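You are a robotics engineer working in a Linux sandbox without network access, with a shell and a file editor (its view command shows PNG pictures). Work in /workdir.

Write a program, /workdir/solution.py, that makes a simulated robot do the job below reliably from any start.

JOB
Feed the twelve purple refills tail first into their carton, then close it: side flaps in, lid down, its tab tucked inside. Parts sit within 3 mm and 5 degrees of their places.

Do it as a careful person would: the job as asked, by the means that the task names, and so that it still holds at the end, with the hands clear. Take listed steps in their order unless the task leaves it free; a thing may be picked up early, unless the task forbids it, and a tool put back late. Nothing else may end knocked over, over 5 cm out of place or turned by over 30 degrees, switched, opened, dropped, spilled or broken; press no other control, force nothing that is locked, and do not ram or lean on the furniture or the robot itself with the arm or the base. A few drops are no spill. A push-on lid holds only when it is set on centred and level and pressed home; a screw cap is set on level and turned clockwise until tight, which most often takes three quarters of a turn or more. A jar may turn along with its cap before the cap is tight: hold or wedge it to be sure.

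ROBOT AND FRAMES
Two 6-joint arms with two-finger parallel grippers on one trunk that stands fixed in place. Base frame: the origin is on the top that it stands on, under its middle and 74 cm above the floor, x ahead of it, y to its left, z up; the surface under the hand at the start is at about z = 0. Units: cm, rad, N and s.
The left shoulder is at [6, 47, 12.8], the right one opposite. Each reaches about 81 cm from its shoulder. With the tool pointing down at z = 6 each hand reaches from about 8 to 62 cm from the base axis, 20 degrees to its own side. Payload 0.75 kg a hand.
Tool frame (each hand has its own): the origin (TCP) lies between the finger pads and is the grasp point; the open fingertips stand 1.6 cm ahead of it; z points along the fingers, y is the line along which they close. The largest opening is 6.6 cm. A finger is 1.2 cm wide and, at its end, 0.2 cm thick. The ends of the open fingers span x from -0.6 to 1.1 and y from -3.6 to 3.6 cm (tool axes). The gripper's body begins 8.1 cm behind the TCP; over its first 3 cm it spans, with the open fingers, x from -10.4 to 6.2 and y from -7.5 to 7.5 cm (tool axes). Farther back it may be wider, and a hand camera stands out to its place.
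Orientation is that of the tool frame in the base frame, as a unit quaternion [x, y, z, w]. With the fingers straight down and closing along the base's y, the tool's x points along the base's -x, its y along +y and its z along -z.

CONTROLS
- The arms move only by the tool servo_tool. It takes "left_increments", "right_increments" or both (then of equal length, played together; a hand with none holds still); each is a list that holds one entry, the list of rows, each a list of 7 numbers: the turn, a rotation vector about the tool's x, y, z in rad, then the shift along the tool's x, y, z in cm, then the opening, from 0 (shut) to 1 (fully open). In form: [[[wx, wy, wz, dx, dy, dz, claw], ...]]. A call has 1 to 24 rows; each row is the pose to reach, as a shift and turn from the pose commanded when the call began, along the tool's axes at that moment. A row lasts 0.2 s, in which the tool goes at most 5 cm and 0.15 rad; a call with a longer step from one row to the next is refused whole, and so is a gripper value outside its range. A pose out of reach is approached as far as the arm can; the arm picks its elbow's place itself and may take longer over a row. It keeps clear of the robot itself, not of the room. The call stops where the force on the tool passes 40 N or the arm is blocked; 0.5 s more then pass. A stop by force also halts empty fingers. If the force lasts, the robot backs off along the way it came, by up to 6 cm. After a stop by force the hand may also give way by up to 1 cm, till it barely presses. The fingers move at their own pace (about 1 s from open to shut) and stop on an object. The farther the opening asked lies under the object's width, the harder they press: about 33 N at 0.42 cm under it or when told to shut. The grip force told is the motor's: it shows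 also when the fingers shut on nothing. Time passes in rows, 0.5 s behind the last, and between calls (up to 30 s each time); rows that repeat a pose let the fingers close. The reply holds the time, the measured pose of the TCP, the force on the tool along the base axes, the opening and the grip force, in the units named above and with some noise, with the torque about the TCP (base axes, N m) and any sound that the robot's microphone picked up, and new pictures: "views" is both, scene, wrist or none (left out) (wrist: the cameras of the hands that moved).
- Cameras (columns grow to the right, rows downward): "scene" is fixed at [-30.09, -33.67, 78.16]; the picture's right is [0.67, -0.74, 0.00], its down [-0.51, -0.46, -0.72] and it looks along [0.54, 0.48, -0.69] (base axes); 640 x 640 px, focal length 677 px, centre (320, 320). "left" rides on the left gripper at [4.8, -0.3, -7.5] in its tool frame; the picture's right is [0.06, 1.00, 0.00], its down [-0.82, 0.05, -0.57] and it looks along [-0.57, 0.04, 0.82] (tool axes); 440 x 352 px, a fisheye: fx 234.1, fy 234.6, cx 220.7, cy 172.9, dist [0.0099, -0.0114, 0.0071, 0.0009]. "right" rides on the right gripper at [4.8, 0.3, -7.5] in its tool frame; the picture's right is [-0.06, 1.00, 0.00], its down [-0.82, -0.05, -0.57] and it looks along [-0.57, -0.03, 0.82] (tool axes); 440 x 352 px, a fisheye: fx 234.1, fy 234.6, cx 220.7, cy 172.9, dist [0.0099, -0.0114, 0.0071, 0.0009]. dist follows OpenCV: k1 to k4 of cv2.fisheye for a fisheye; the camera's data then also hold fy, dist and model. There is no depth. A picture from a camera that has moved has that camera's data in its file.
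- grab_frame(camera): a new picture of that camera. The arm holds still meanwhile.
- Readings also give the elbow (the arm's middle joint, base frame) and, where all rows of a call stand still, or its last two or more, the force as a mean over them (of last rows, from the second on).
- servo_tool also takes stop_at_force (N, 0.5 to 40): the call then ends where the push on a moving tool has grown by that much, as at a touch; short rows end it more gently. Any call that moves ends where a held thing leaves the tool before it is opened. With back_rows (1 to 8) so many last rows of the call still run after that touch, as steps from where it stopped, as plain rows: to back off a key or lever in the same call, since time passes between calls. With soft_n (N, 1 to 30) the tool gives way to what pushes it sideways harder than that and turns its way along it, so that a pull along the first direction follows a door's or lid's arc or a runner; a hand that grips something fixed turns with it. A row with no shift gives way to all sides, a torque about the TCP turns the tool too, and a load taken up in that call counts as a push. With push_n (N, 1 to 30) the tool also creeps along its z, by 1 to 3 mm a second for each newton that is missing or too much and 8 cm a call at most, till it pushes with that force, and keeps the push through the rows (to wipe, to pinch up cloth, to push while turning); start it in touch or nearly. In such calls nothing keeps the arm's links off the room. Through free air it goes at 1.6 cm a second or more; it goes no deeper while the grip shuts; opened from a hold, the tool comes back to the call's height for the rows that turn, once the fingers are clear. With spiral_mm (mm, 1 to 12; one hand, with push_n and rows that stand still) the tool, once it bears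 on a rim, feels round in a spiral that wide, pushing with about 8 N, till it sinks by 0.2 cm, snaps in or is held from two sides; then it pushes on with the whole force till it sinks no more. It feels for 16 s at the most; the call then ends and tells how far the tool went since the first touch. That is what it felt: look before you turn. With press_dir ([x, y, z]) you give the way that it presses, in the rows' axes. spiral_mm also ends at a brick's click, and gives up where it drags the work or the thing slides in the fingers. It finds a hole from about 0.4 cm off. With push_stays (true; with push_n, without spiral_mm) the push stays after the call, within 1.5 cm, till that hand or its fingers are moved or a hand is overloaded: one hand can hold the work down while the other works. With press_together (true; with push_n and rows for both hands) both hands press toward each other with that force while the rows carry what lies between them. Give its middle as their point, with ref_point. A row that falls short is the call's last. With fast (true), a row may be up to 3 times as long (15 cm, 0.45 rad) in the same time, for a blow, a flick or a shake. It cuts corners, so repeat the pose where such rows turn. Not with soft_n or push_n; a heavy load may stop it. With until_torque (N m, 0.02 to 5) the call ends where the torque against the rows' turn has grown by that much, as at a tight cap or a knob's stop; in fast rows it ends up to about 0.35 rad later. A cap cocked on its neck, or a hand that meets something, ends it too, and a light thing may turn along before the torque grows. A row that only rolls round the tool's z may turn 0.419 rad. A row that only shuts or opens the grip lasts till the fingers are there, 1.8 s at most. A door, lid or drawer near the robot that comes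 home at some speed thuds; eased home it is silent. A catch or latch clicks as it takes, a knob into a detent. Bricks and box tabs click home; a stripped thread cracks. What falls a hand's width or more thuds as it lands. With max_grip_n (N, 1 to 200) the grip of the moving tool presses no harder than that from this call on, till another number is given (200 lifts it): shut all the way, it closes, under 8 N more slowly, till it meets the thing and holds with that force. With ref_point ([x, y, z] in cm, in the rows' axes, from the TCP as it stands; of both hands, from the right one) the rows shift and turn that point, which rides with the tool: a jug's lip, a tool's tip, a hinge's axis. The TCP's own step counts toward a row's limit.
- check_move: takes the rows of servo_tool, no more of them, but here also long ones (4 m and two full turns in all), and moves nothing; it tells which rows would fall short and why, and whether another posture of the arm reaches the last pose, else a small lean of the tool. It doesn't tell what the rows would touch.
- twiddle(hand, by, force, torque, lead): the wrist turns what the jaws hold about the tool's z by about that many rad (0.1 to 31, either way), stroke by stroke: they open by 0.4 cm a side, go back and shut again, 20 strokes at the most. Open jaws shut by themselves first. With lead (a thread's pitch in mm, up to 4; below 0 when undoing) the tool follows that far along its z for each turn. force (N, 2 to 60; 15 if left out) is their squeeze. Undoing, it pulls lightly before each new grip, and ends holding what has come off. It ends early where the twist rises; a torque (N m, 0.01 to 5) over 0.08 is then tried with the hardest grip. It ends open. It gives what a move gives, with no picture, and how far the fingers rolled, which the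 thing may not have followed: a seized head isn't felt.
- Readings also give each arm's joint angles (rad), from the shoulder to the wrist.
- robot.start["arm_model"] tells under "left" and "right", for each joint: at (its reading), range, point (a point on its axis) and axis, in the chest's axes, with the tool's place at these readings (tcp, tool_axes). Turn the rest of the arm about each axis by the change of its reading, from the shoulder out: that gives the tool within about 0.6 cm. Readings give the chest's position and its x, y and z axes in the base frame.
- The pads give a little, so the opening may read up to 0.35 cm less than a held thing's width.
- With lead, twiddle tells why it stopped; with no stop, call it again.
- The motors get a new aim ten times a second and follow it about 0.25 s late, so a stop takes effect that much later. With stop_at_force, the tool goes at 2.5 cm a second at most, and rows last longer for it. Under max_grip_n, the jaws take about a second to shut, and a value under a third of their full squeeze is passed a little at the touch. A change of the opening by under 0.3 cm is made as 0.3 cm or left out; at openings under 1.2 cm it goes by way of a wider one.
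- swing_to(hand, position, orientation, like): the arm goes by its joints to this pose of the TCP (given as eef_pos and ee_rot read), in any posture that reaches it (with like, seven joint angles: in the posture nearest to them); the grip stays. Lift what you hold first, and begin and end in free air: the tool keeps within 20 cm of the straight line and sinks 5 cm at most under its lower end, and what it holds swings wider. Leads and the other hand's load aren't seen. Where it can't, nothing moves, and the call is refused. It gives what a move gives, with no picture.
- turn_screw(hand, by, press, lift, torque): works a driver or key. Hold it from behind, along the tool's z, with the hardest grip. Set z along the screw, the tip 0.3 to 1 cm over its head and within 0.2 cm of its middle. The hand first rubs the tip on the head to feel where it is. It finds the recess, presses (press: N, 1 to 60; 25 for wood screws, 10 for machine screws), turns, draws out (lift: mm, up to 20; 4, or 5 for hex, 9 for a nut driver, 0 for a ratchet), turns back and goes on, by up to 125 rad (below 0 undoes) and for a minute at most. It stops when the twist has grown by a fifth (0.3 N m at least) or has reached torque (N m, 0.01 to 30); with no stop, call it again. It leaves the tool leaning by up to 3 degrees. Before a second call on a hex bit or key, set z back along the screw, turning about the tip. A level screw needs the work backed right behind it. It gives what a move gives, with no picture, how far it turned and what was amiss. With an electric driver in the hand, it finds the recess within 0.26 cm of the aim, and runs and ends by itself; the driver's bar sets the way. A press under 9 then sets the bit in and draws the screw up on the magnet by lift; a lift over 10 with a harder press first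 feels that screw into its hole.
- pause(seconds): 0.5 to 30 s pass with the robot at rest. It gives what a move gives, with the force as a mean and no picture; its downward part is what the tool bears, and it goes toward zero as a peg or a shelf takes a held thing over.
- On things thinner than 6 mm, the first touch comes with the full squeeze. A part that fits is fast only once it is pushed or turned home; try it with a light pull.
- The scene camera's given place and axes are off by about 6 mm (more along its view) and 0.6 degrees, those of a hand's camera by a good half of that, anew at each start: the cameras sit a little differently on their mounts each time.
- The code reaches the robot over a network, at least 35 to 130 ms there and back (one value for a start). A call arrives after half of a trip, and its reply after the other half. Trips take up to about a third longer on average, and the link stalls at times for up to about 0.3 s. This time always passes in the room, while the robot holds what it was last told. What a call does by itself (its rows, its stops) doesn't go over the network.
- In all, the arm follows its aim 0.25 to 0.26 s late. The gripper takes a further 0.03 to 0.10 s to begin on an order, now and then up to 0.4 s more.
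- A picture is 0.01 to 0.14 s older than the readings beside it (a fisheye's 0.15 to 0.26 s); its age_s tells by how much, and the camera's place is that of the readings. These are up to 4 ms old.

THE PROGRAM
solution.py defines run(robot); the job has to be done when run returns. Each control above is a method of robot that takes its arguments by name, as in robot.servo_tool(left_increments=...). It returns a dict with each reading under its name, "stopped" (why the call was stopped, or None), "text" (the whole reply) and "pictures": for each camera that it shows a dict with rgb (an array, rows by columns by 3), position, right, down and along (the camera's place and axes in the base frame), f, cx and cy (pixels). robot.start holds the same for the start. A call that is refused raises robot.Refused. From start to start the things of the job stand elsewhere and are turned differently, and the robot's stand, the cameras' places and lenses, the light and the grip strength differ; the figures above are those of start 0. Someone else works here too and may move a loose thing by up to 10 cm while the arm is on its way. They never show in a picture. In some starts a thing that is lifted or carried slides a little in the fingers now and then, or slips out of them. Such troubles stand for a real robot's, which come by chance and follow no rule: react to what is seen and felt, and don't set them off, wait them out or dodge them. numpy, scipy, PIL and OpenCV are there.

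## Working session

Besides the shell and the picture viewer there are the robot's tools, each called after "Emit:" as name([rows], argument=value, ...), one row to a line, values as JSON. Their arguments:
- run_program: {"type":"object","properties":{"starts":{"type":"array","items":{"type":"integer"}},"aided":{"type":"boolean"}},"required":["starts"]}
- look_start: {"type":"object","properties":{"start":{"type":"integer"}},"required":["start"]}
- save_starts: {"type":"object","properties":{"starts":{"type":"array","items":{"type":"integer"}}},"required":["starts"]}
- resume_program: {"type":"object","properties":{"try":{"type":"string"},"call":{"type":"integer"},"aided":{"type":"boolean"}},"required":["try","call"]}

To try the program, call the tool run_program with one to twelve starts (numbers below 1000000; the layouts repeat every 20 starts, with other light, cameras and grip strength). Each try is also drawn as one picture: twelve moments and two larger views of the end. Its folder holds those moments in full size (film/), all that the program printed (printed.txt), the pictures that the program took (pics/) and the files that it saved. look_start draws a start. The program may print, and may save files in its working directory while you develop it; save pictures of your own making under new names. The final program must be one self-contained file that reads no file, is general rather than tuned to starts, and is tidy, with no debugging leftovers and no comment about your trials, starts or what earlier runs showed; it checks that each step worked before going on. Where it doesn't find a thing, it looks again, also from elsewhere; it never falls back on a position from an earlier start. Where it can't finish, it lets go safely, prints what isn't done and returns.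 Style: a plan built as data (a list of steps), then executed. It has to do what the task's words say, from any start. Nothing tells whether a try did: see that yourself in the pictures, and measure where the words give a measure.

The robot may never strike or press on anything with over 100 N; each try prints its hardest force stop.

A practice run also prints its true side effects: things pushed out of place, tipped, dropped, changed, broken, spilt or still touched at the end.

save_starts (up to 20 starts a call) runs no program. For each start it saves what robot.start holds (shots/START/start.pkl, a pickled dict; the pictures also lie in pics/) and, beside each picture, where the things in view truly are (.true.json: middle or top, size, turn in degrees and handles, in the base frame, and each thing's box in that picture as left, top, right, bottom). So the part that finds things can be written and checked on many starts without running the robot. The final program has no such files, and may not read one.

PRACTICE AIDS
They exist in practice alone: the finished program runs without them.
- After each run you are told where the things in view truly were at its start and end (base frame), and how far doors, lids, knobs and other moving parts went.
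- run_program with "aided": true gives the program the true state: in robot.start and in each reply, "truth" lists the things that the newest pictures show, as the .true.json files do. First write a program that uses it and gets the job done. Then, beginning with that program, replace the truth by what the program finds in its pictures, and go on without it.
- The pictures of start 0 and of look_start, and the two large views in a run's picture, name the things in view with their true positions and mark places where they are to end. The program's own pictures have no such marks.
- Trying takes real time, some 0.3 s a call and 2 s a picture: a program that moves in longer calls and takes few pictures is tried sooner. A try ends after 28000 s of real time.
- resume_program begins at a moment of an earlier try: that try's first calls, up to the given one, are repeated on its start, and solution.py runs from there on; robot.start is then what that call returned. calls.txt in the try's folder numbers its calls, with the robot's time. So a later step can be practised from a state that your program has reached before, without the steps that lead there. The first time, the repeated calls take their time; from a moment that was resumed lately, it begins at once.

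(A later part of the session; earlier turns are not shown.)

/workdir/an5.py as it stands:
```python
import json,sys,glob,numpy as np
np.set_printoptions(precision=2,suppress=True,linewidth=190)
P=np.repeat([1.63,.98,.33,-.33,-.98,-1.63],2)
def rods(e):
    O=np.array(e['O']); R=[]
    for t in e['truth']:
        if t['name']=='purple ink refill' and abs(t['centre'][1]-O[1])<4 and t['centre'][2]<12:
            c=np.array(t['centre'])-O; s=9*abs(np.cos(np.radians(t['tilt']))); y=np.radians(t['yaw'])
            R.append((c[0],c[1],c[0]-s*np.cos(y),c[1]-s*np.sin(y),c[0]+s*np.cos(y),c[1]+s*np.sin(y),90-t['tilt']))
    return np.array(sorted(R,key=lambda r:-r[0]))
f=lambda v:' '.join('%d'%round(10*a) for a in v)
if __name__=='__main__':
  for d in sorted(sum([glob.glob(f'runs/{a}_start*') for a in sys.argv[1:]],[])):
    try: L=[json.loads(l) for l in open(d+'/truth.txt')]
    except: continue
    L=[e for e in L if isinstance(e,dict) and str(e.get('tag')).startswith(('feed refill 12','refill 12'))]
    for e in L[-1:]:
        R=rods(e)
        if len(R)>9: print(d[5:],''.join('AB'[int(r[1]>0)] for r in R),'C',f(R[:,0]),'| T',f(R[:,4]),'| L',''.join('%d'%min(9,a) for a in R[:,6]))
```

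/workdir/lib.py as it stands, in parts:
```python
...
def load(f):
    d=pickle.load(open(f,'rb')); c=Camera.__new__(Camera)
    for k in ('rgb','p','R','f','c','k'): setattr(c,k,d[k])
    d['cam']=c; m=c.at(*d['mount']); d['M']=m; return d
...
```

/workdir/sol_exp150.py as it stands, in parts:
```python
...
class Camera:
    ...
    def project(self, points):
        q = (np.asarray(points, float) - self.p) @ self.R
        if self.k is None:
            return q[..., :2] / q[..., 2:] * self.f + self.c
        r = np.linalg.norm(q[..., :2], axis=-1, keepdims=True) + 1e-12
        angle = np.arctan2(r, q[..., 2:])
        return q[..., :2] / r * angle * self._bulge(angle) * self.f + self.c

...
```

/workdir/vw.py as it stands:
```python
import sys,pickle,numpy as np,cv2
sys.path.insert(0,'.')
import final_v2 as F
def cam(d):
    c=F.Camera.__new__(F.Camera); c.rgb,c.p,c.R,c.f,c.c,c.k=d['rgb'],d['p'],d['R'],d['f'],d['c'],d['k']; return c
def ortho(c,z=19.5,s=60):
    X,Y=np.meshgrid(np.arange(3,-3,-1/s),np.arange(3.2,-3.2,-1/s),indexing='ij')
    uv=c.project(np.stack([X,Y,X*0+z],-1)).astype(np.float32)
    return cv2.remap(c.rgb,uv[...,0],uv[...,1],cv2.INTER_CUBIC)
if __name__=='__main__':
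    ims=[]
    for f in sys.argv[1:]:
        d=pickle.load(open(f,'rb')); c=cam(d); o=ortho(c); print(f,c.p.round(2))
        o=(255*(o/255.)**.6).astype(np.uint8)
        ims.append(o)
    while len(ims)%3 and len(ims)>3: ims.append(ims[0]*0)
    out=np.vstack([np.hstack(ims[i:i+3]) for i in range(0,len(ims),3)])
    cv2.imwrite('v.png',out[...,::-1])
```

Emit:
run_program(starts=[7001,7022,7044,7066,7088,7111,7133,7155,7177,7199], aided=true)

```text
start 7001: the program ran to its end; ended at 650 s after 509 calls; force stops 0; side effects: none; picture: runs/153_start7001/film.png
truly, at the start (base frame, cm): purple ink refill middle [14.8, 14.0, 10.3], turned -180.0 degrees; purple ink refill middle [22.8, 14.0, 10.3], turned -180.0 degrees; purple ink refill middle [14.8, 18.5, 10.3], turned -180.0 degrees; purple ink refill middle [22.8, 18.5, 10.3], turned -180.0 degrees; purple ink refill middle [14.8, 23.0, 10.3], turned -180.0 degrees; purple ink refill middle [22.8, 23.0, 10.3], turned -180.0 degrees; purple ink refill middle [14.8, -13.0, 10.3], turned -180.0 degrees; purple ink refill middle [22.8, -13.0, 10.3], turned -180.0 degrees; purple ink refill middle [14.8, -17.5, 10.3], turned -180.0 degrees; purple ink refill middle [22.8, -17.5, 10.3], turned -180.0 degrees; purple ink refill middle [14.8, -22.0, 10.3], turned -180.0 degrees; purple ink refill middle [22.8, -22.0, 10.3], turned -180.0 degrees; purple ink carton tuck tab middle [23.4, 0.5, 24.1], turned to 12.0 degrees (shut 100.0, open 0.0); purple ink carton right flap middle [19.0, -2.7, 21.0], turned to 118.0 degrees (shut 0.0, open 140.0); purple ink carton lid middle [22.0, 0.5, 21.7], turned to 122.0 degrees (shut 0.0, open 150.0); purple ink carton left flap middle [18.9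, 3.6, 21.1], turned to 112.0 degrees (shut 0.0, open 140.0)
truly, at the end (base frame, cm): purple ink carton right flap middle [18.9, -1.1, 20.2], turned to 1.4 degrees (shut 0.0, open 140.0); purple ink carton lid middle [18.9, 0.6, 20.3], turned to 0.0 degrees (shut 0.0, open 150.0); purple ink carton tuck tab middle [16.6, 0.6, 19.7], turned to 83.0 degrees (shut 100.0, open 0.0); purple ink refill carton middle [18.8, 0.6, 10.7], turned -90.0 degrees; refill packing board middle [18.8, 0.5, 3.5], turned -90.0 degrees; refill carton leaflet middle [42.3, -3.3, 13.3], turned -80.0 degrees; practice cloth middle [31.0, -53.8, 1.5], its own corners [[22.3, -47.1, 2.0], [20.3, -60.6, 0.2], [38.8, -59.4, 1.2], [40.8, -49.1, 0.1]], 31% lying open
truly, parts that move: purple ink carton tuck tab turns from 100 (shut) to 0 (open) degrees: 12 at the start, 12 to 100 on the way, 83 at the end; purple ink carton right flap turns from 0 (shut) to 140 (open) degrees: 118 at the start, 1.4 to 118.1 on the way, 1.4 at the end; purple ink carton lid turns from 0 (shut) to 150 (open) degrees: 122 at the start, -0 to 122.6 on the way, 0 at the end; purple ink carton left flap turns from 0 (shut) to 140 (open) degrees: 112 at the start, 1.4 to 112.1 on the way, 1.4 at the end
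ALARM the lid does not lie over both flaps
Done: twelve refills are in the carton, and it is closed.
lef1 lid0 rig1 tuc83

start 7022: the program ran to its end; ended at 638 s after 505 calls; force stops 0; side effects: none; picture: runs/153_start7022/film.png
truly, at the start (base frame, cm): purple ink refill middle [14.8, 14.0, 10.3], turned -180.0 degrees; purple ink refill middle [22.8, 14.0, 10.3], turned -180.0 degrees; purple ink refill middle [14.8, 18.5, 10.3], turned -180.0 degrees; purple ink refill middle [22.8, 18.5, 10.3], turned -180.0 degrees; purple ink refill middle [14.8, 23.0, 10.3], turned -180.0 degrees; purple ink refill middle [22.8, 23.0, 10.3], turned -180.0 degrees; purple ink refill middle [14.8, -13.0, 10.3], turned -180.0 degrees; purple ink refill middle [22.8, -13.0, 10.3], turned -180.0 degrees; purple ink refill middle [14.8, -17.5, 10.3], turned -180.0 degrees; purple ink refill middle [22.8, -17.5, 10.3], turned -180.0 degrees; purple ink refill middle [14.8, -22.0, 10.3], turned -180.0 degrees; purple ink refill middle [22.8, -22.0, 10.3], turned -180.0 degrees; purple ink carton tuck tab middle [23.4, 0.5, 24.1], turned to 12.0 degrees (shut 100.0, open 0.0); purple ink carton left flap middle [18.9, 3.6, 21.1], turned to 112.0 degrees (shut 0.0, open 140.0); purple ink carton right flap middle [19.0, -2.7, 21.0], turned to 118.0 degrees (shut 0.0, open 140.0); purple ink carton lid middle [22.0, 0.5, 21.7], turned to 122.0 degrees (shut 0.0, open 150.0)
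truly, at the end (base frame, cm): purple ink carton right flap middle [18.9, -1.1, 20.2], turned to 1.4 degrees (shut 0.0, open 140.0); purple ink carton lid middle [18.9, 0.5, 20.3], turned to 0.0 degrees (shut 0.0, open 150.0); purple ink carton tuck tab middle [16.7, 0.6, 19.7], turned to 83.0 degrees (shut 100.0, open 0.0); purple ink refill carton middle [18.8, 0.5, 10.7], turned -92.0 degrees; refill packing board middle [18.8, 0.5, 3.5], turned -90.0 degrees; refill carton leaflet middle [45.5, 10.9, 13.3], turned -95.0 degrees; practice cloth middle [31.0, -53.8, 1.5], its own corners [[22.3, -47.1, 2.0], [20.3, -60.6, 0.2], [38.8, -59.4, 1.2], [40.8, -49.1, 0.1]], 31% lying open
truly, parts that move: purple ink carton tuck tab turns from 100 (shut) to 0 (open) degrees: 12 at the start, 12 to 100 on the way, 83 at the end; purple ink carton left flap turns from 0 (shut) to 140 (open) degrees: 112 at the start, 1.4 to 112.1 on the way, 1.4 at the end; purple ink carton right flap turns from 0 (shut) to 140 (open) degrees: 118 at the start, 1.4 to 118.1 on the way, 1.4 at the end; purple ink carton lid turns from 0 (shut) to 150 (open) degrees: 122 at the start, -0 to 123.3 on the way, 0 at the end
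ALARM the lid does not lie over both flaps
Done: twelve refills are in the carton, and it is closed.
lef1 lid0 rig1 tuc83

start 7044: the program ran to its end; ended at 657 s after 515 calls; force stops 0; side effects: none; picture: runs/153_start7044/film.png
truly, at the start (base frame, cm): purple ink refill middle [14.8, 14.0, 10.3], turned 180.0 degrees; purple ink refill middle [22.8, 14.0, 10.3], turned 180.0 degrees; purple ink refill middle [14.8, 18.5, 10.3], turned 180.0 degrees; purple ink refill middle [22.8, 18.5, 10.3], turned 180.0 degrees; purple ink refill middle [14.8, 23.0, 10.3], turned 180.0 degrees; purple ink refill middle [22.8, 23.0, 10.3], turned 180.0 degrees; purple ink refill middle [14.8, -13.0, 10.3], turned 180.0 degrees; purple ink refill middle [22.8, -13.0, 10.3], turned 180.0 degrees; purple ink refill middle [14.8, -17.5, 10.3], turned 180.0 degrees; purple ink refill middle [22.8, -17.5, 10.3], turned 180.0 degrees; purple ink refill middle [14.8, -22.0, 10.3], turned 180.0 degrees; purple ink refill middle [22.8, -22.0, 10.3], turned 180.0 degrees; purple ink carton tuck tab middle [23.4, 0.5, 24.1], turned to 12.0 degrees (shut 100.0, open 0.0); purple ink carton left flap middle [19.0, 3.6, 21.1], turned to 112.0 degrees (shut 0.0, open 140.0); purple ink carton lid middle [22.0, 0.5, 21.7], turned to 122.0 degrees (shut 0.0, open 150.0); purple ink carton right flap middle [19.0, -2.7, 21.0], turned to 118.0 degrees (shut 0.0, open 140.0)
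truly, at the end (base frame, cm): purple ink carton right flap middle [18.9, -1.1, 20.2], turned to 1.4 degrees (shut 0.0, open 140.0); purple ink carton left flap middle [19.0, 2.2, 20.2], turned to 1.4 degrees (shut 0.0, open 140.0); purple ink carton lid middle [18.9, 0.5, 20.3], turned to 0.0 degrees (shut 0.0, open 150.0); purple ink carton tuck tab middle [16.7, 0.6, 19.7], turned to 83.0 degrees (shut 100.0, open 0.0); purple ink refill carton middle [18.8, 0.5, 10.7], turned -91.0 degrees; refill packing board middle [18.8, 0.5, 3.5], turned -90.0 degrees; refill carton leaflet middle [44.9, 9.9, 13.3], turned -85.0 degrees; practice cloth middle [31.0, -53.8, 1.5], its own corners [[22.3, -47.1, 2.0], [20.2, -60.6, 0.2], [38.8, -59.4, 1.2], [40.8, -49.1, 0.1]], 31% lying open
truly, parts that move: purple ink carton tuck tab turns from 100 (shut) to 0 (open) degrees: 12 at the start, 12 to 100 on the way, 83 at the end; purple ink carton left flap turns from 0 (shut) to 140 (open) degrees: 112 at the start, -0 to 115.2 on the way, 1.4 at the end; purple ink carton lid turns from 0 (shut) to 150 (open) degrees: 122 at the start, -0 to 122.4 on the way, 0 at the end; purple ink carton right flap turns from 0 (shut) to 140 (open) degrees: 118 at the start, 1.4 to 118.1 on the way, 1.4 at the end
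ALARM the lid does not lie over both flaps
Done: twelve refills are in the carton, and it is closed.
lef1 lid0 rig1 tuc83

start 7066: the program ran to its end; ended at 639 s after 504 calls; force stops 0; side effects: none; picture: runs/153_start7066/film.png
truly, at the start (base frame, cm): purple ink refill middle [14.8, 19.0, 10.3], turned 180.0 degrees; purple ink refill middle [22.8, 19.0, 10.3], turned 180.0 degrees; purple ink refill middle [14.8, 23.5, 10.3], turned 180.0 degrees; purple ink refill middle [22.8, 23.5, 10.3], turned 180.0 degrees; purple ink refill middle [14.8, 28.0, 10.3], turned 180.0 degrees; purple ink refill middle [22.8, 28.0, 10.3], turned 180.0 degrees; purple ink refill middle [14.8, -8.0, 10.3], turned 180.0 degrees; purple ink refill middle [22.8, -8.0, 10.3], turned 180.0 degrees; purple ink refill middle [14.8, -12.5, 10.3], turned 180.0 degrees; purple ink refill middle [22.8, -12.5, 10.3], turned 180.0 degrees; purple ink refill middle [14.8, -17.0, 10.3], turned 180.0 degrees; purple ink refill middle [22.8, -17.0, 10.3], turned 180.0 degrees; purple ink carton tuck tab middle [23.4, 5.5, 24.1], turned to 12.0 degrees (shut 100.0, open 0.0); purple ink carton left flap middle [19.0, 8.6, 21.1], turned to 112.0 degrees (shut 0.0, open 140.0); purple ink carton lid middle [22.0, 5.5, 21.7], turned to 122.0 degrees (shut 0.0, open 150.0); purple ink carton right flap middle [19.0, 2.3, 21.0], turned to 118.0 degrees (shut 0.0, open 140.0)
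truly, at the end (base frame, cm): purple ink carton right flap middle [18.9, 3.9, 20.2], turned to 1.4 degrees (shut 0.0, open 140.0); purple ink carton lid middle [18.9, 5.5, 20.3], turned to 0.0 degrees (shut 0.0, open 150.0); purple ink carton tuck tab middle [16.7, 5.6, 19.7], turned to 83.0 degrees (shut 100.0, open 0.0); purple ink refill carton middle [18.8, 5.5, 10.7], turned -91.0 degrees; refill packing board middle [18.8, 5.5, 3.5], turned -90.0 degrees; refill carton leaflet middle [47.2, 0.7, 13.3], turned -91.0 degrees; practice cloth middle [31.0, -48.8, 1.5], its own corners [[22.3, -42.1, 2.0], [20.2, -55.6, 0.2], [38.8, -54.4, 1.2], [40.8, -44.1, 0.1]], 31% lying open
truly, parts that move: purple ink carton tuck tab turns from 100 (shut) to 0 (open) degrees: 12 at the start, 12 to 100 on the way, 83 at the end; purple ink carton left flap turns from 0 (shut) to 140 (open) degrees: 112 at the start, -0 to 112.1 on the way, 1.4 at the end; purple ink carton lid turns from 0 (shut) to 150 (open) degrees: 122 at the start, -0 to 128.3 on the way, 0 at the end; purple ink carton right flap turns from 0 (shut) to 140 (open) degrees: 118 at the start, 1.4 to 118.1 on the way, 1.4 at the end
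ALARM the lid does not lie over both flaps
Done: twelve refills are in the carton, and it is closed.
lef1 lid0 rig1 tuc83

start 7088: the program ran to its end; ended at 659 s after 519 calls; force stops 0; side effects: none; picture: runs/153_start7088/film.png
truly, at the start (base frame, cm): purple ink refill middle [14.8, 14.0, 10.3], turned 180.0 degrees; purple ink refill middle [22.8, 14.0, 10.3], turned 180.0 degrees; purple ink refill middle [14.8, 18.5, 10.3], turned 180.0 degrees; purple ink refill middle [22.8, 18.5, 10.3], turned 180.0 degrees; purple ink refill middle [14.8, 23.0, 10.3], turned 180.0 degrees; purple ink refill middle [22.8, 23.0, 10.3], turned 180.0 degrees; purple ink refill middle [14.8, -13.0, 10.3], turned 180.0 degrees; purple ink refill middle [22.8, -13.0, 10.3], turned 180.0 degrees; purple ink refill middle [14.8, -17.5, 10.3], turned 180.0 degrees; purple ink refill middle [22.8, -17.5, 10.3], turned 180.0 degrees; purple ink refill middle [14.8, -22.0, 10.3], turned 180.0 degrees; purple ink refill middle [22.8, -22.0, 10.3], turned 180.0 degrees; purple ink carton tuck tab middle [23.4, 0.5, 24.1], turned to 12.0 degrees (shut 100.0, open 0.0); purple ink carton lid middle [22.0, 0.5, 21.7], turned to 122.0 degrees (shut 0.0, open 150.0); purple ink carton left flap middle [19.0, 3.6, 21.1], turned to 112.0 degrees (shut 0.0, open 140.0); purple ink carton right flap middle [19.0, -2.7, 21.0], turned to 118.0 degrees (shut 0.0, open 140.0)
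truly, at the end (base frame, cm): purple ink carton right flap middle [18.9, -1.1, 20.2], turned to 1.4 degrees (shut 0.0, open 140.0); purple ink carton lid middle [18.9, 0.5, 20.3], turned to 0.0 degrees (shut 0.0, open 150.0); purple ink carton tuck tab middle [16.7, 0.6, 19.7], turned to 83.0 degrees (shut 100.0, open 0.0); purple ink refill carton middle [18.8, 0.5, 10.7], turned -91.0 degrees; refill packing board middle [18.8, 0.5, 3.5], turned -90.0 degrees; refill carton leaflet middle [42.1, 4.3, 13.3], turned -83.0 degrees; practice cloth middle [31.0, -53.8, 1.5], its own corners [[22.3, -47.1, 2.0], [20.2, -60.6, 0.2], [38.8, -59.4, 1.2], [40.8, -49.1, 0.1]], 31% lying open
truly, parts that move: purple ink carton tuck tab turns from 100 (shut) to 0 (open) degrees: 12 at the start, 12 to 96 on the way, 83 at the end; purple ink carton lid turns from 0 (shut) to 150 (open) degrees: 122 at the start, -0 to 122.2 on the way, 0 at the end; purple ink carton left flap turns from 0 (shut) to 140 (open) degrees: 112 at the start, 1.4 to 112.1 on the way, 1.4 at the end; purple ink carton right flap turns from 0 (shut) to 140 (open) degrees: 118 at the start, 1.4 to 118.1 on the way, 1.4 at the end
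ALARM the lid does not lie over both flaps
Done: twelve refills are in the carton, and it is closed.
lef1 lid0 rig1 tuc83

start 7111: the program ran to its end; ended at 678 s after 518 calls; force stops 0; side effects: none; picture: runs/153_start7111/film.png
truly, at the start (base frame, cm): purple ink refill middle [14.8, 14.0, 10.3], turned 180.0 degrees; purple ink refill middle [22.8, 14.0, 10.3], turned 180.0 degrees; purple ink refill middle [14.8, 18.5, 10.3], turned 180.0 degrees; purple ink refill middle [22.8, 18.5, 10.3], turned 180.0 degrees; purple ink refill middle [14.8, 23.0, 10.3], turned 180.0 degrees; purple ink refill middle [22.8, 23.0, 10.3], turned 180.0 degrees; purple ink refill middle [14.8, -13.0, 10.3], turned 180.0 degrees; purple ink refill middle [22.8, -13.0, 10.3], turned 180.0 degrees; purple ink refill middle [14.8, -17.5, 10.3], turned 180.0 degrees; purple ink refill middle [22.8, -17.5, 10.3], turned 180.0 degrees; purple ink refill middle [14.8, -22.0, 10.3], turned 180.0 degrees; purple ink refill middle [22.8, -22.0, 10.3], turned 180.0 degrees; purple ink carton tuck tab middle [23.4, 0.5, 24.1], turned to 12.0 degrees (shut 100.0, open 0.0); purple ink carton lid middle [22.0, 0.5, 21.7], turned to 122.0 degrees (shut 0.0, open 150.0); purple ink carton left flap middle [19.0, 3.6, 21.1], turned to 112.0 degrees (shut 0.0, open 140.0); purple ink carton right flap middle [19.0, -2.7, 21.0], turned to 118.0 degrees (shut 0.0, open 140.0)
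truly, at the end (base frame, cm): purple ink carton right flap middle [18.9, -1.1, 20.2], turned to 1.4 degrees (shut 0.0, open 140.0); purple ink carton lid middle [18.9, 0.5, 20.3], turned to 0.0 degrees (shut 0.0, open 150.0); purple ink carton tuck tab middle [16.6, 0.6, 19.7], turned to 83.0 degrees (shut 100.0, open 0.0); purple ink refill carton middle [18.8, 0.5, 10.7], turned -91.0 degrees; refill packing board middle [18.8, 0.5, 3.5], turned -90.0 degrees; refill carton leaflet middle [47.4, -2.6, 13.3], turned -83.0 degrees; practice cloth middle [31.0, -53.8, 1.5], its own corners [[22.3, -47.1, 2.0], [20.2, -60.6, 0.2], [38.8, -59.4, 1.2], [40.8, -49.1, 0.1]], 31% lying open
truly, parts that move: purple ink carton tuck tab turns from 100 (shut) to 0 (open) degrees: 12 at the start, 12 to 100 on the way, 83 at the end; purple ink carton lid turns from 0 (shut) to 150 (open) degrees: 122 at the start, -0 to 124.5 on the way, 0 at the end; purple ink carton left flap turns from 0 (shut) to 140 (open) degrees: 112 at the start, -0 to 112.1 on the way, 1.4 at the end; purple ink carton right flap turns from 0 (shut) to 140 (open) degrees: 118 at the start, 0.5 to 118.1 on the way, 1.4 at the end
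ALARM the lid does not lie over both flaps
Done: twelve refills are in the carton, and it is closed.
lef1 lid0 rig1 tuc83

start 7133: the program ran to its end; ended at 682 s after 536 calls; force stops 0; side effects: none; picture: runs/153_start7133/film.png
truly, at the start (base frame, cm): purple ink refill middle [14.8, 9.0, 10.3], turned -180.0 degrees; purple ink refill middle [22.8, 9.0, 10.3], turned -180.0 degrees; purple ink refill middle [14.8, 13.5, 10.3], turned -180.0 degrees; purple ink refill middle [22.8, 13.5, 10.3], turned -180.0 degrees; purple ink refill middle [14.8, 18.0, 10.3], turned -180.0 degrees; purple ink refill middle [22.8, 18.0, 10.3], turned -180.0 degrees; purple ink refill middle [14.8, -18.0, 10.3], turned -180.0 degrees; purple ink refill middle [22.8, -18.0, 10.3], turned -180.0 degrees; purple ink refill middle [14.8, -22.5, 10.3], turned -180.0 degrees; purple ink refill middle [22.8, -22.5, 10.3], turned -180.0 degrees; purple ink refill middle [14.8, -27.0, 10.3], turned -180.0 degrees; purple ink refill middle [22.8, -27.0, 10.3], turned -180.0 degrees; purple ink carton right flap middle [19.0, -7.7, 21.0], turned to 118.0 degrees (shut 0.0, open 140.0); purple ink carton tuck tab middle [23.4, -4.5, 24.1], turned to 12.0 degrees (shut 100.0, open 0.0); purple ink carton lid middle [22.1, -4.5, 21.7], turned to 122.0 degrees (shut 0.0, open 150.0); purple ink carton left flap middle [19.0, -1.4, 21.1], turned to 112.0 degrees (shut 0.0, open 140.0)
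truly, at the end (base frame, cm): purple ink carton right flap middle [18.9, -6.1, 20.2], turned to 1.4 degrees (shut 0.0, open 140.0); purple ink carton lid middle [18.9, -4.4, 20.3], turned to 0.0 degrees (shut 0.0, open 150.0); purple ink carton tuck tab middle [16.6, -4.4, 19.7], turned to 83.0 degrees (shut 100.0, open 0.0); purple ink refill carton middle [18.8, -4.4, 10.7], turned -90.0 degrees; refill carton leaflet middle [41.5, 5.3, 13.3], turned -88.0 degrees; refill packing board middle [18.8, -4.5, 3.5], turned -90.0 degrees; practice cloth middle [31.0, -58.8, 1.5], its own corners [[22.3, -52.1, 2.0], [20.3, -65.6, 0.2], [38.8, -64.4, 1.2], [40.8, -54.1, 0.1]], 31% lying open
truly, parts that move: purple ink carton right flap turns from 0 (shut) to 140 (open) degrees: 118 at the start, 1.4 to 118.1 on the way, 1.4 at the end; purple ink carton tuck tab turns from 100 (shut) to 0 (open) degrees: 12 at the start, 12 to 97.6 on the way, 83 at the end; purple ink carton lid turns from 0 (shut) to 150 (open) degrees: 122 at the start, -0 to 123.4 on the way, 0 at the end; purple ink carton left flap turns from 0 (shut) to 140 (open) degrees: 112 at the start, 1.4 to 112.1 on the way, 1.4 at the end
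ALARM the lid does not lie over both flaps
Done: twelve refills are in the carton, and it is closed.
lef1 lid0 rig1 tuc83

start 7155: the program ran to its end; ended at 753 s after 590 calls; force stops 0; side effects: none; picture: runs/153_start7155/film.png
truly, at the start (base frame, cm): purple ink refill middle [14.8, 14.0, 10.3], turned 180.0 degrees; purple ink refill middle [22.8, 14.0, 10.3], turned 180.0 degrees; purple ink refill middle [14.8, 18.5, 10.3], turned 180.0 degrees; purple ink refill middle [22.8, 18.5, 10.3], turned 180.0 degrees; purple ink refill middle [14.8, 23.0, 10.3], turned 180.0 degrees; purple ink refill middle [22.8, 23.0, 10.3], turned 180.0 degrees; purple ink refill middle [14.8, -13.0, 10.3], turned 180.0 degrees; purple ink refill middle [22.8, -13.0, 10.3], turned 180.0 degrees; purple ink refill middle [14.8, -17.5, 10.3], turned 180.0 degrees; purple ink refill middle [22.8, -17.5, 10.3], turned 180.0 degrees; purple ink refill middle [14.8, -22.0, 10.3], turned 180.0 degrees; purple ink refill middle [22.8, -22.0, 10.3], turned 180.0 degrees; purple ink carton tuck tab middle [23.4, 0.5, 24.1], turned to 12.0 degrees (shut 100.0, open 0.0); purple ink carton lid middle [22.0, 0.5, 21.7], turned to 122.0 degrees (shut 0.0, open 150.0); purple ink carton left flap middle [19.0, 3.6, 21.1], turned to 112.0 degrees (shut 0.0, open 140.0); purple ink carton right flap middle [19.0, -2.7, 21.0], turned to 118.0 degrees (shut 0.0, open 140.0)
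truly, at the end (base frame, cm): purple ink carton left flap middle [19.0, 2.2, 20.2], turned to 1.7 degrees (shut 0.0, open 140.0); purple ink carton right flap middle [18.9, -1.1, 20.2], turned to 1.7 degrees (shut 0.0, open 140.0); purple ink carton lid middle [18.9, 0.5, 20.4], turned to 1.7 degrees (shut 0.0, open 150.0); purple ink carton tuck tab middle [16.7, 0.6, 19.8], turned to 84.4 degrees (shut 100.0, open 0.0); purple ink refill carton middle [18.8, 0.5, 10.7], turned -91.0 degrees; refill packing board middle [18.8, 0.5, 3.5], turned -90.0 degrees; refill carton leaflet middle [48.6, -3.5, 13.3], turned -84.0 degrees; practice cloth middle [31.0, -53.8, 1.5], its own corners [[22.3, -47.1, 2.0], [20.2, -60.6, 0.2], [38.8, -59.4, 1.2], [40.8, -49.1, 0.1]], 31% lying open
truly, parts that move: purple ink carton tuck tab turns from 100 (shut) to 0 (open) degrees: 12 at the start, 12 to 100 on the way, 84.4 at the end; purple ink carton lid turns from 0 (shut) to 150 (open) degrees: 122 at the start, 1.7 to 124.5 on the way, 1.7 at the end; purple ink carton left flap turns from 0 (shut) to 140 (open) degrees: 112 at the start, 1.7 to 112.1 on the way, 1.7 at the end; purple ink carton right flap turns from 0 (shut) to 140 (open) degrees: 118 at the start, 1.7 to 118.1 on the way, 1.7 at the end
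ALARM the lid does not lie over both flaps
tuck in the tab: the lid does not stay down, so its tab is not home
Done: twelve refills are in the carton, and it is closed.
lef2 lid2 rig2 tuc84

start 7177: the program ran to its end; ended at 762 s after 590 calls; force stops 0; side effects: none; picture: runs/153_start7177/film.png
truly, at the start (base frame, cm): purple ink refill middle [14.8, 14.0, 10.3], turned 180.0 degrees; purple ink refill middle [22.8, 14.0, 10.3], turned 180.0 degrees; purple ink refill middle [14.8, 18.5, 10.3], turned 180.0 degrees; purple ink refill middle [22.8, 18.5, 10.3], turned 180.0 degrees; purple ink refill middle [14.8, 23.0, 10.3], turned 180.0 degrees; purple ink refill middle [22.8, 23.0, 10.3], turned 180.0 degrees; purple ink refill middle [14.8, -13.0, 10.3], turned 180.0 degrees; purple ink refill middle [22.8, -13.0, 10.3], turned 180.0 degrees; purple ink refill middle [14.8, -17.5, 10.3], turned 180.0 degrees; purple ink refill middle [22.8, -17.5, 10.3], turned 180.0 degrees; purple ink refill middle [14.8, -22.0, 10.3], turned 180.0 degrees; purple ink refill middle [22.8, -22.0, 10.3], turned 180.0 degrees; purple ink carton tuck tab middle [23.4, 0.5, 24.1], turned to 12.0 degrees (shut 100.0, open 0.0); purple ink carton right flap middle [19.0, -2.7, 21.0], turned to 118.0 degrees (shut 0.0, open 140.0); purple ink carton left flap middle [19.0, 3.6, 21.1], turned to 112.0 degrees (shut 0.0, open 140.0); purple ink carton lid middle [22.0, 0.5, 21.7], turned to 122.0 degrees (shut 0.0, open 150.0)
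truly, at the end (base frame, cm): purple ink carton right flap middle [18.9, -1.1, 20.2], turned to 1.5 degrees (shut 0.0, open 140.0); purple ink carton lid middle [18.9, 0.6, 20.3], turned to 0.4 degrees (shut 0.0, open 150.0); purple ink carton tuck tab middle [16.6, 0.6, 19.7], turned to 83.3 degrees (shut 100.0, open 0.0); purple ink refill carton middle [18.8, 0.6, 10.7], turned -90.0 degrees; refill packing board middle [18.8, 0.5, 3.5], turned -90.0 degrees; refill carton leaflet middle [42.3, 0.0, 13.3], turned -90.0 degrees; practice cloth middle [31.0, -53.8, 1.5], its own corners [[22.3, -47.1, 2.0], [20.2, -60.6, 0.2], [38.8, -59.4, 1.2], [40.8, -49.1, 0.1]], 31% lying open
truly, parts that move: purple ink carton tuck tab turns from 100 (shut) to 0 (open) degrees: 12 at the start, 12 to 100 on the way, 83.3 at the end; purple ink carton right flap turns from 0 (shut) to 140 (open) degrees: 118 at the start, 1.5 to 118.1 on the way, 1.5 at the end; purple ink carton left flap turns from 0 (shut) to 140 (open) degrees: 112 at the start, 1.5 to 112.1 on the way, 1.5 at the end; purple ink carton lid turns from 0 (shut) to 150 (open) degrees: 122 at the start, 0.4 to 123.7 on the way, 0.4 at the end
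bring the lid down: the left hand's camera does not find the board
ALARM the lid does not lie over both flaps
Done: twelve refills are in the carton, and it is closed.
lef2 lid0 rig2 tuc83

start 7199: the program ran to its end; ended at 707 s after 536 calls; force stops 0; side effects: none; picture: runs/153_start7199/film.png
truly, at the start (base frame, cm): purple ink refill middle [14.8, 14.0, 10.3], turned -180.0 degrees; purple ink refill middle [22.8, 14.0, 10.3], turned -180.0 degrees; purple ink refill middle [14.8, 18.5, 10.3], turned -180.0 degrees; purple ink refill middle [22.8, 18.5, 10.3], turned -180.0 degrees; purple ink refill middle [14.8, 23.0, 10.3], turned -180.0 degrees; purple ink refill middle [22.8, 23.0, 10.3], turned -180.0 degrees; purple ink refill middle [14.8, -13.0, 10.3], turned -180.0 degrees; purple ink refill middle [22.8, -13.0, 10.3], turned -180.0 degrees; purple ink refill middle [14.8, -17.5, 10.3], turned -180.0 degrees; purple ink refill middle [22.8, -17.5, 10.3], turned -180.0 degrees; purple ink refill middle [14.8, -22.0, 10.3], turned -180.0 degrees; purple ink refill middle [22.8, -22.0, 10.3], turned -180.0 degrees; purple ink carton tuck tab middle [23.4, 0.5, 24.1], turned to 12.0 degrees (shut 100.0, open 0.0); purple ink carton lid middle [22.0, 0.5, 21.7], turned to 122.0 degrees (shut 0.0, open 150.0); purple ink carton left flap middle [18.9, 3.6, 21.1], turned to 112.0 degrees (shut 0.0, open 140.0); purple ink carton right flap middle [19.0, -2.7, 21.0], turned to 118.0 degrees (shut 0.0, open 140.0)
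truly, at the end (base frame, cm): purple ink carton right flap middle [18.9, -1.1, 20.2], turned to 1.4 degrees (shut 0.0, open 140.0); purple ink carton lid middle [18.9, 0.5, 20.3], turned to 0.0 degrees (shut 0.0, open 150.0); purple ink carton tuck tab middle [16.7, 0.6, 19.7], turned to 83.0 degrees (shut 100.0, open 0.0); purple ink refill carton middle [18.8, 0.5, 10.7], turned -91.0 degrees; refill packing board middle [18.8, 0.5, 3.5], turned -90.0 degrees; refill carton leaflet middle [46.4, 2.2, 13.3], turned -92.0 degrees; practice cloth middle [31.0, -53.8, 1.5], its own corners [[22.3, -47.1, 2.0], [20.3, -60.6, 0.2], [38.8, -59.4, 1.2], [40.8, -49.1, 0.1]], 31% lying open
truly, parts that move: purple ink carton tuck tab turns from 100 (shut) to 0 (open) degrees: 12 at the start, 12 to 100 on the way, 83 at the end; purple ink carton lid turns from 0 (shut) to 150 (open) degrees: 122 at the start, -0 to 128.2 on the way, 0 at the end; purple ink carton left flap turns from 0 (shut) to 140 (open) degrees: 112 at the start, -0 to 112.1 on the way, 1.4 at the end; purple ink carton right flap turns from 0 (shut) to 140 (open) degrees: 118 at the start, 1.4 to 118.1 on the way, 1.4 at the end
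feed refill 6: the right hand's camera does not find the board
ALARM the lid does not lie over both flaps
Done: twelve refills are in the carton, and it is closed.
lef1 lid0 rig1 tuc83
```

```bash
cd /workdir; for d in runs/153_*; do echo $d; grep TOP $d/ob.txt; grep LOST $d/locate.txt; done; python3 an7.py 153 | grep -v "^     "; cat > t63.py <<'EOF'
import glob,pickle,numpy as np,cv2,sys
from vw import cam
ims=[]
for d in sorted(glob.glob('runs/153_start*')):
    F=sorted(glob.glob(d+'/*_top.pkl'))
    c=cam(pickle.load(open(F[1],'rb')))
    X,Y=np.meshgrid(np.arange(4,-5,-1/24),np.arange(4.5,-4.5,-1/24),indexing='ij')
    uv=c.project(np.stack([X,Y,X*0+20.1],-1)).astype(np.float32)
    o=cv2.remap(c.rgb,uv[...,0],uv[...,1],cv2.INTER_CUBIC); ims.append((255*(o/255.)**.7).astype(np.uint8))
cv2.imwrite('v.png',np.vstack([np.hstack(ims[:5]),np.hstack(ims[5:])])[...,::-1])
EOF
python3 t63.py
```

```text
runs/153_start7001
427 TOP crease 1.74 lef112 lid121 rig118 tuc47 c-1-1
478 TOP 22.6 white 2.34 0.97 1.17 lef11 lid44 rig11 tuc41 c-1+1
507 TOP -1.0 white 3.56 0.97 0.99 lef1 lid0 rig1 tuc83 c-1+0
runs/153_start7022
425 TOP crease 1.73 lef112 lid123 rig118 tuc52 c-1+0
473 TOP 23.0 white 2.39 0.99 1.16 lef10 lid40 rig10 tuc48 c-1+1
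503 TOP 0.0 white 4.12 0.99 0.98 lef1 lid0 rig1 tuc83 c-0+0
runs/153_start7044
438 TOP crease 2.11 lef115 lid118 rig118 tuc54 c-1-1
483 TOP 27.0 white 2.15 0.98 1.17 lef10 lid40 rig10 tuc52 c-1+1
513 TOP 1.0 white 3.73 1.01 1.02 lef1 lid0 rig1 tuc83 c-1+0
runs/153_start7066
422 TOP crease 1.42 lef112 lid123 rig118 tuc50 c-0+0
468 TOP 11.9 white 2.05 0.97 1.16 lef10 lid42 rig10 tuc48 c-1+1
502 TOP 1.9 white 3.61 0.96 0.98 lef1 lid0 rig1 tuc83 c-0+0
runs/153_start7088
437 TOP crease 1.42 lef112 lid120 rig118 tuc47 c-1+0
486 TOP 44.2 white 2.04 1.02 1.15 lef10 lid42 rig10 tuc46 c-1-1
517 TOP 1.0 white 3.48 1.02 1.01 lef1 lid0 rig1 tuc83 c-0+0
runs/153_start7111
434 TOP crease 1.77 lef112 lid120 rig118 tuc52 c-1+0
484 TOP 36.0 white 2.50 0.98 1.15 lef10 lid41 rig10 tuc48 c-1+0
516 TOP -1.0 white 4.04 0.99 0.99 lef1 lid0 rig1 tuc83 c-1+0
runs/153_start7133
457 TOP crease 1.72 lef112 lid119 rig118 tuc47 c-1+0
503 TOP 9.8 white 2.31 1.01 1.16 lef11 lid44 rig11 tuc45 c-1+1
534 TOP 0.0 white 3.57 0.99 1.01 lef1 lid0 rig1 tuc83 c-1+1
runs/153_start7155
464 TOP crease 1.71 lef112 lid116 rig118 tuc56 c-1-1
512 TOP 37.3 white 2.20 0.98 1.16 lef12 lid46 rig12 tuc53 c-1+2
542 TOP 4.9 white 4.01 1.02 1.00 lef2 lid5 rig2 tuc86 c-1+0
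588 TOP 4.0 white 3.74 1.02 0.97 lef2 lid2 rig2 tuc84 c-1+0
runs/153_start7177
455 TOP crease 1.92 lef112 lid115 rig118 tuc41 c-1+0
556 TOP 26.6 white 2.26 1.01 1.15 lef12 lid46 rig12 tuc38 c-1+1
588 TOP 1.0 white 3.59 1.00 0.99 lef2 lid0 rig2 tuc83 c-1+0
[502] l bring the lid down LOST [ 0.09 -1.07 27.08] jump [0. 0. 0.] [0. 0. 0.]
[503] l bring the lid down LOST [ 0.09 -1.07 27.08] jump [0. 0. 0.] [0. 0. 0.]
runs/153_start7199
455 TOP crease 1.54 lef112 lid126 rig118 tuc52 c-1-1
502 TOP 8.5 white 2.33 0.96 1.14 lef10 lid42 rig10 tuc42 c-1+2
534 TOP 0.0 white 3.66 1.02 1.00 lef1 lid0 rig1 tuc83 c-1+0
[207] r feed refill 6 LOST [-0.52  0.03 38.31] jump [0. 0. 0.] [0. 0. 0.]
[208] r feed refill 6 LOST [-0.52  0.03 38.31] jump [0. 0. 0.] [0. 0. 0.]
153_start7001 ALARM the lid does not lie over both flaps|lef1 lid0 rig1 tuc83
  fill ABABABBAABAB C 18 16 11 10 4 4 -2 -3 -8 -9 -16 -16 | T 15 13 6 7 -1 -1 -7 -8 -13 -14 -21 -21 | L 223233333333 y 302232203032 worst 0.40 bad 3
153_start7022 ALARM the lid does not lie over both flaps|lef1 lid0 rig1 tuc83
  fill ABABABABABBA C 18 17 11 11 6 5 -1 -2 -7 -8 -13 -15 | T 15 14 6 8 1 0 -6 -7 -12 -13 -18 -21 | L 223233333334 y 231312132232 worst 0.34 bad 3
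153_start7044 ALARM the lid does not lie over both flaps|lef1 lid0 rig1 tuc83
  fill ABBABAABABBA C 19 19 13 12 7 6 0 -1 -7 -7 -11 -14 | T 19 17 11 10 4 4 -5 -4 -12 -13 -17 -20 | L 011121323444 y 322323324201 worst 0.73 bad 5
153_start7066 ALARM the lid does not lie over both flaps|lef1 lid0 rig1 tuc83
  fill ABABABABBAAB C 18 16 11 11 4 4 -2 -2 -8 -9 -15 -15 | T 15 13 6 8 -1 -1 -7 -7 -13 -14 -20 -20 | L 223233333333 y 332322222213 worst 0.24 bad 0
153_start7088 ALARM the lid does not lie over both flaps|lef1 lid0 rig1 tuc83
  fill ABABABABABBA C 18 16 11 10 4 4 -2 -2 -9 -9 -14 -16 | T 15 13 6 7 -1 -1 -7 -7 -14 -14 -19 -21 | L 223233333333 y 231123232030 worst 0.31 bad 2
  last ABABABBABABA C 18 17 11 11 5 5 -1 -2 -7 -8 -13 -15 | T 15 14 6 8 0 0 -6 -7 -12 -13 -18 -20 | L 223233333333 y 322033320230 worst 0.41 bad 4 creased
153_start7111 ALARM the lid does not lie over both flaps|lef1 lid0 rig1 tuc83
  fill ABABABABBABA C 18 16 11 10 4 4 -2 -2 -8 -9 -13 -15 | T 15 11 6 5 -1 -1 -8 -7 -14 -15 -19 -21 | L 233333434444 y 232223233322 worst 0.34 bad 1
153_start7133 ALARM the lid does not lie over both flaps|lef1 lid0 rig1 tuc83
  fill ABABABABBABA C 18 16 11 10 5 4 -2 -2 -8 -9 -12 -15 | T 15 11 6 5 0 -1 -8 -7 -16 -15 -20 -21 | L 233333435454 y 231424244230 worst 0.43 bad 2
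  last ABABABBABABA C 18 17 11 11 5 5 -1 -2 -7 -9 -11 -15 | T 15 12 6 8 0 0 -6 -8 -13 -15 -17 -21 | L 233233344444 y 232323323331 worst 0.53 bad 1 creased
153_start7155 ALARM the lid does not lie over both flaps|tuck in the tab: the lid does not stay down, so its tab is n|lef2 lid2 rig2 tuc84
  fill ABBAABABABBA C 18 16 11 10 4 4 -3 -3 -9 -9 -15 -17 | T 15 13 8 5 -1 -1 -8 -8 -14 -14 -20 -22 | L 222333333333 y 222321323203 worst 0.42 bad 1
  last ABBAABABABBA C 18 17 12 10 5 5 -2 -2 -8 -8 -13 -15 | T 15 14 9 5 0 0 -7 -7 -13 -14 -19 -21 | L 222333333444 y 233222232302 worst 0.45 bad 1 top
153_start7177 bring the lid down: the left hand's camera does not find the|ALARM the lid does not lie over both flaps|lef2 lid0 rig2 tuc83
  fill ABBAABBABABA C 17 16 10 9 3 3 -2 -4 -8 -10 -15 -16 | T 14 13 7 4 -2 -2 -7 -9 -13 -15 -20 -21 | L 222333333333 y 121332231423 worst 0.27 bad 0
  last ABBABABABABA C 18 17 11 10 4 3 -1 -3 -7 -10 -14 -16 | T 15 14 8 5 -1 -2 -6 -8 -12 -15 -19 -21 | L 222333333333 y 121322322232 worst 0.30 bad 0 creased
153_start7199 feed refill 6: the right hand's camera does not find the boa|ALARM the lid does not lie over both flaps|lef1 lid0 rig1 tuc83
  fill ABABABBAABAB C 18 16 10 10 4 3 -2 -3 -9 -9 -16 -16 | T 15 13 5 7 -1 -2 -7 -8 -14 -14 -21 -21 | L 223233333333 y 213232233132 worst 0.22 bad 0
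```

View /workdir/v.png

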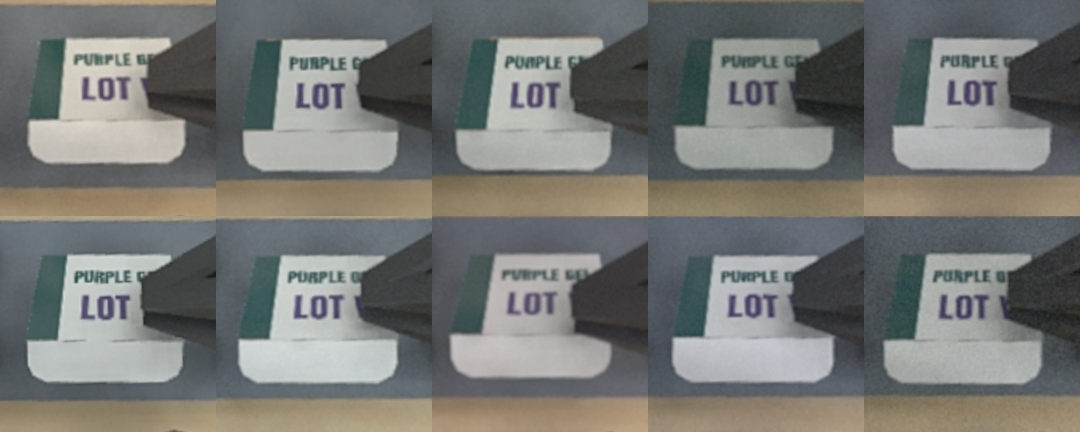

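```bash
cd /workdir; ls runs/153_start7155 | grep -v pkl; sed -n '512,545p' runs/153_start7155/calls.txt | cut -c1-200; grep -i -c click runs/153_*/calls.txt; tail -12 runs/153_start7155/locate.txt; grep -n "press_home\|fingers\|leave_tab" runs/151_start6021/ob.txt runs/151_start6085/ob.txt runs/151_start6176/ob.txt | cut -c1-150
```

```text
calls.txt
fill.txt
film
film.png
held.txt
locate.txt
ob.txt
pics
printed.txt
solution.py
state_16_440.txt
state_4_28.txt
truth.txt
512 651.7 s grab_frame
513 653.9 s servo_tool
514 655.3 s servo_tool
515 656.4 s servo_tool
516 657.6 s servo_tool
517 659.0 s servo_tool
518 659.0 s grab_frame
519 660.3 s servo_tool
520 660.3 s grab_frame
521 661.3 s servo_tool
522 662.3 s servo_tool
523 665.3 s servo_tool
524 666.0 s servo_tool
525 666.1 s grab_frame
526 667.4 s servo_tool
527 668.5 s servo_tool
528 669.3 s servo_tool
529 670.3 s servo_tool
530 671.9 s servo_tool
531 672.9 s servo_tool
532 673.8 s servo_tool
533 674.8 s servo_tool
534 676.0 s servo_tool
535 677.4 s servo_tool
536 678.7 s servo_tool
537 679.7 s servo_tool
538 682.9 s servo_tool
539 686.3 s servo_tool
540 688.9 s pause
541 690.0 s servo_tool
542 690.1 s grab_frame
543 692.2 s servo_tool
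544 693.4 s servo_tool
545 694.8 s servo_tool
runs/153_start7001/calls.txt:0
runs/153_start7022/calls.txt:0
runs/153_start7044/calls.txt:0
runs/153_start7066/calls.txt:0
runs/153_start7088/calls.txt:0
runs/153_start7111/calls.txt:0
runs/153_start7133/calls.txt:0
runs/153_start7155/calls.txt:0
runs/153_start7177/calls.txt:0
runs/153_start7199/calls.txt:0
[512] l bring the lid down  [ 0.15 -1.02 26.87] jump [ 0.01  0.01 -0.  ] [ 0. -0. -0.]
[518] l tuck in the tab  [ 0.51  4.94 24.81] jump [ 0.   -0.05  0.09] [-0.2  0.2  0.3]
[520] l tuck in the tab  [ 0.9   0.96 24.26] jump [-0.02  0.01 -0.  ] [ 0.1  0.1 -0.1]
[525] l tuck in the tab  [ 0.63  1.03 21.42] jump [0.04 0.   0.02] [-0.1  0.  -0. ]
[542] l tuck in the tab  [ 0.05 -1.   26.63] jump [-0.03  0.   -0.  ] [0. 0. 0.]
[551] r tuck in the tab  [ 0.94 -6.67 24.21] jump [ 0.04  0.04 -0.04] [-0.1  0.1  0.1]
[554] r tuck in the tab  [ 0.86 -2.57 23.56] jump [ 0.03  0.   -0.05] [-0.  0.  0.]
[560] r tuck in the tab  [ 0.88 -2.57 23.31] jump [ 0.01  0.01 -0.02] [ 0.  0. -0.]
[565] l tuck in the tab  [ 0.39  4.94 24.85] jump [ 0.   -0.01  0.01] [-0.  0.  0.]
[567] l tuck in the tab  [ 0.67  0.8  24.28] jump [ 0. -0. -0.] [ 0.  0. -0.]
[573] l tuck in the tab  [ 0.56  1.13 21.18] jump [ 0.01 -0.    0.01] [-0.  0. -0.]
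[588] l tuck in the tab  [ 0.25 -0.8  26.82] jump [ 0.03 -0.01 -0.  ] [-0. -0. -0.]
runs/151_start6021/ob.txt:6:472 r fingers F[ 0.02 -0.95  0.35] w6.60 lef13 lid74 rig8 tuc48 c-1+0 L22323333331
runs/151_start6021/ob.txt:12:493 r fingers F[ 0.86 -1.2   1.85] w1.80 lef9 lid38 rig9 tuc48 c-1+0 L23333330
runs/151_start6021/ob.txt:13:495 r fingers F[ 0.55 -1.27  1.47] w3.00 lef7 lid30 rig7 tuc48 c-1+0 L23333430
runs/151_start6021/ob.txt:14:505 l fingers F[-2.48 -0.03  0.71] w5.80 lef7 lid30 rig7 tuc79 c-1+0 L333430
runs/151_start6021/ob.txt:15:509 l fingers F[-2.19  0.01  0.32] w5.08 lef7 lid30 rig7 tuc96 c-1+0 L333430
runs/151_start6021/ob.txt:16:511 r fingers F[ 0.36 -1.37  0.99] w4.10 lef5 lid22 rig5 tuc95 c-1+0 L333430
runs/151_start6021/ob.txt:17:513 r fingers F[ 0.21 -1.42  0.65] w4.85 lef3 lid11 rig3 tuc89 c-1+0 L33430
runs/151_start6021/ob.txt:18:515 r fingers F[ 0.11 -1.45  0.44] w5.33 lef2 lid5 rig2 tuc86 c-1+0 L33330
runs/151_start6021/ob.txt:19:520 l leave_tab F[-3.23  2.99  5.02] w6.55 lef2 lid5 rig2 tuc86 c-1+0 L33430
runs/151_start6021/ob.txt:20:525 r press_home F[ 0.44 -1.31  1.69] w3.00 lef1 lid0 rig1 tuc83 c-1+1 L33433
runs/151_start6085/ob.txt:6:465 r fingers F[ 0.04 -0.95  0.46] w6.59 lef2 lid73 rig10 tuc47 c-1-3 L222233333333
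runs/151_start6085/ob.txt:12:486 r fingers F[ 0.8  -1.22  1.86] w1.80 lef9 lid37 rig9 tuc47 c-1+0 L33333333
runs/151_start6085/ob.txt:13:488 r fingers F[ 0.59 -1.29  1.37] w2.86 lef6 lid28 rig6 tuc47 c-1+0 L33333333
runs/151_start6085/ob.txt:14:501 l fingers F[-2.44  0.22  0.52] w5.40 lef7 lid30 rig7 tuc84 c-1+0 L3333
runs/151_start6085/ob.txt:15:503 l fingers F[-2.07  0.2   0.44] w4.64 lef7 lid30 rig7 tuc100 c-1+0 L3333
runs/151_start6085/ob.txt:16:505 r fingers F[ 0.42 -1.41  0.92] w3.92 lef5 lid20 rig5 tuc97 c-1+0 L3333
runs/151_start6085/ob.txt:17:507 r fingers F[ 0.36 -1.44  0.72] w4.55 lef3 lid12 rig3 tuc89 c-0+0 L3344
runs/151_start6085/ob.txt:18:509 r fingers F[ 0.31 -1.44  0.41] w5.22 lef2 lid2 rig2 tuc84 c-1+0 L3333
runs/151_start6085/ob.txt:19:514 l leave_tab F[-3.15  2.89  4.94] w6.61 lef2 lid2 rig2 tuc84 c-1+0 L3333
runs/151_start6085/ob.txt:20:518 r press_home F[ 0.54 -1.35  1.54] w2.99 lef1 lid0 rig1 tuc83 c-1+0 L3333
runs/151_start6176/ob.txt:6:466 r fingers F[-0.16 -1.11  0.3 ] w6.20 lef8 lid72 rig6 tuc47 c-0+0 L22233332222
runs/151_start6176/ob.txt:12:487 r fingers F[ 0.46 -1.23  1.95] w1.90 lef7 lid31 rig7 tuc43 c-1+0 L2333233
runs/151_start6176/ob.txt:13:489 r fingers F[ 0.53 -1.27  1.58] w2.87 lef6 lid26 rig6 tuc43 c-1+0 L2333333
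runs/151_start6176/ob.txt:14:502 l fingers F[-2.41 -0.05  0.76] w6.17 lef6 lid25 rig6 tuc79 c-1+0 L33
runs/151_start6176/ob.txt:15:506 l fingers F[-2.06 -0.1   0.51] w5.38 lef6 lid25 rig6 tuc97 c-1+0 L33
runs/151_start6176/ob.txt:16:508 r fingers F[ 0.2  -1.39  1.02] w4.03 lef3 lid8 rig3 tuc88 c-1+0 L33
runs/151_start6176/ob.txt:17:510 r fingers F[ 0.14 -1.41  0.96] w4.70 lef3 lid8 rig3 tuc88 c-1+0 L33
runs/151_start6176/ob.txt:18:512 r fingers F[ 0.04 -1.5   0.84] w5.80 lef2 lid5 rig2 tuc87 c-1+0 L33
runs/151_start6176/ob.txt:19:517 l leave_tab F[-3.14  2.92  5.09] w6.58 lef2 lid2 rig2 tuc84 c-1-1 L33
runs/151_start6176/ob.txt:20:521 r press_home F[ 0.67 -1.35  1.92] w3.02 lef1 lid0 rig1 tuc83 c-0+0 L33
```

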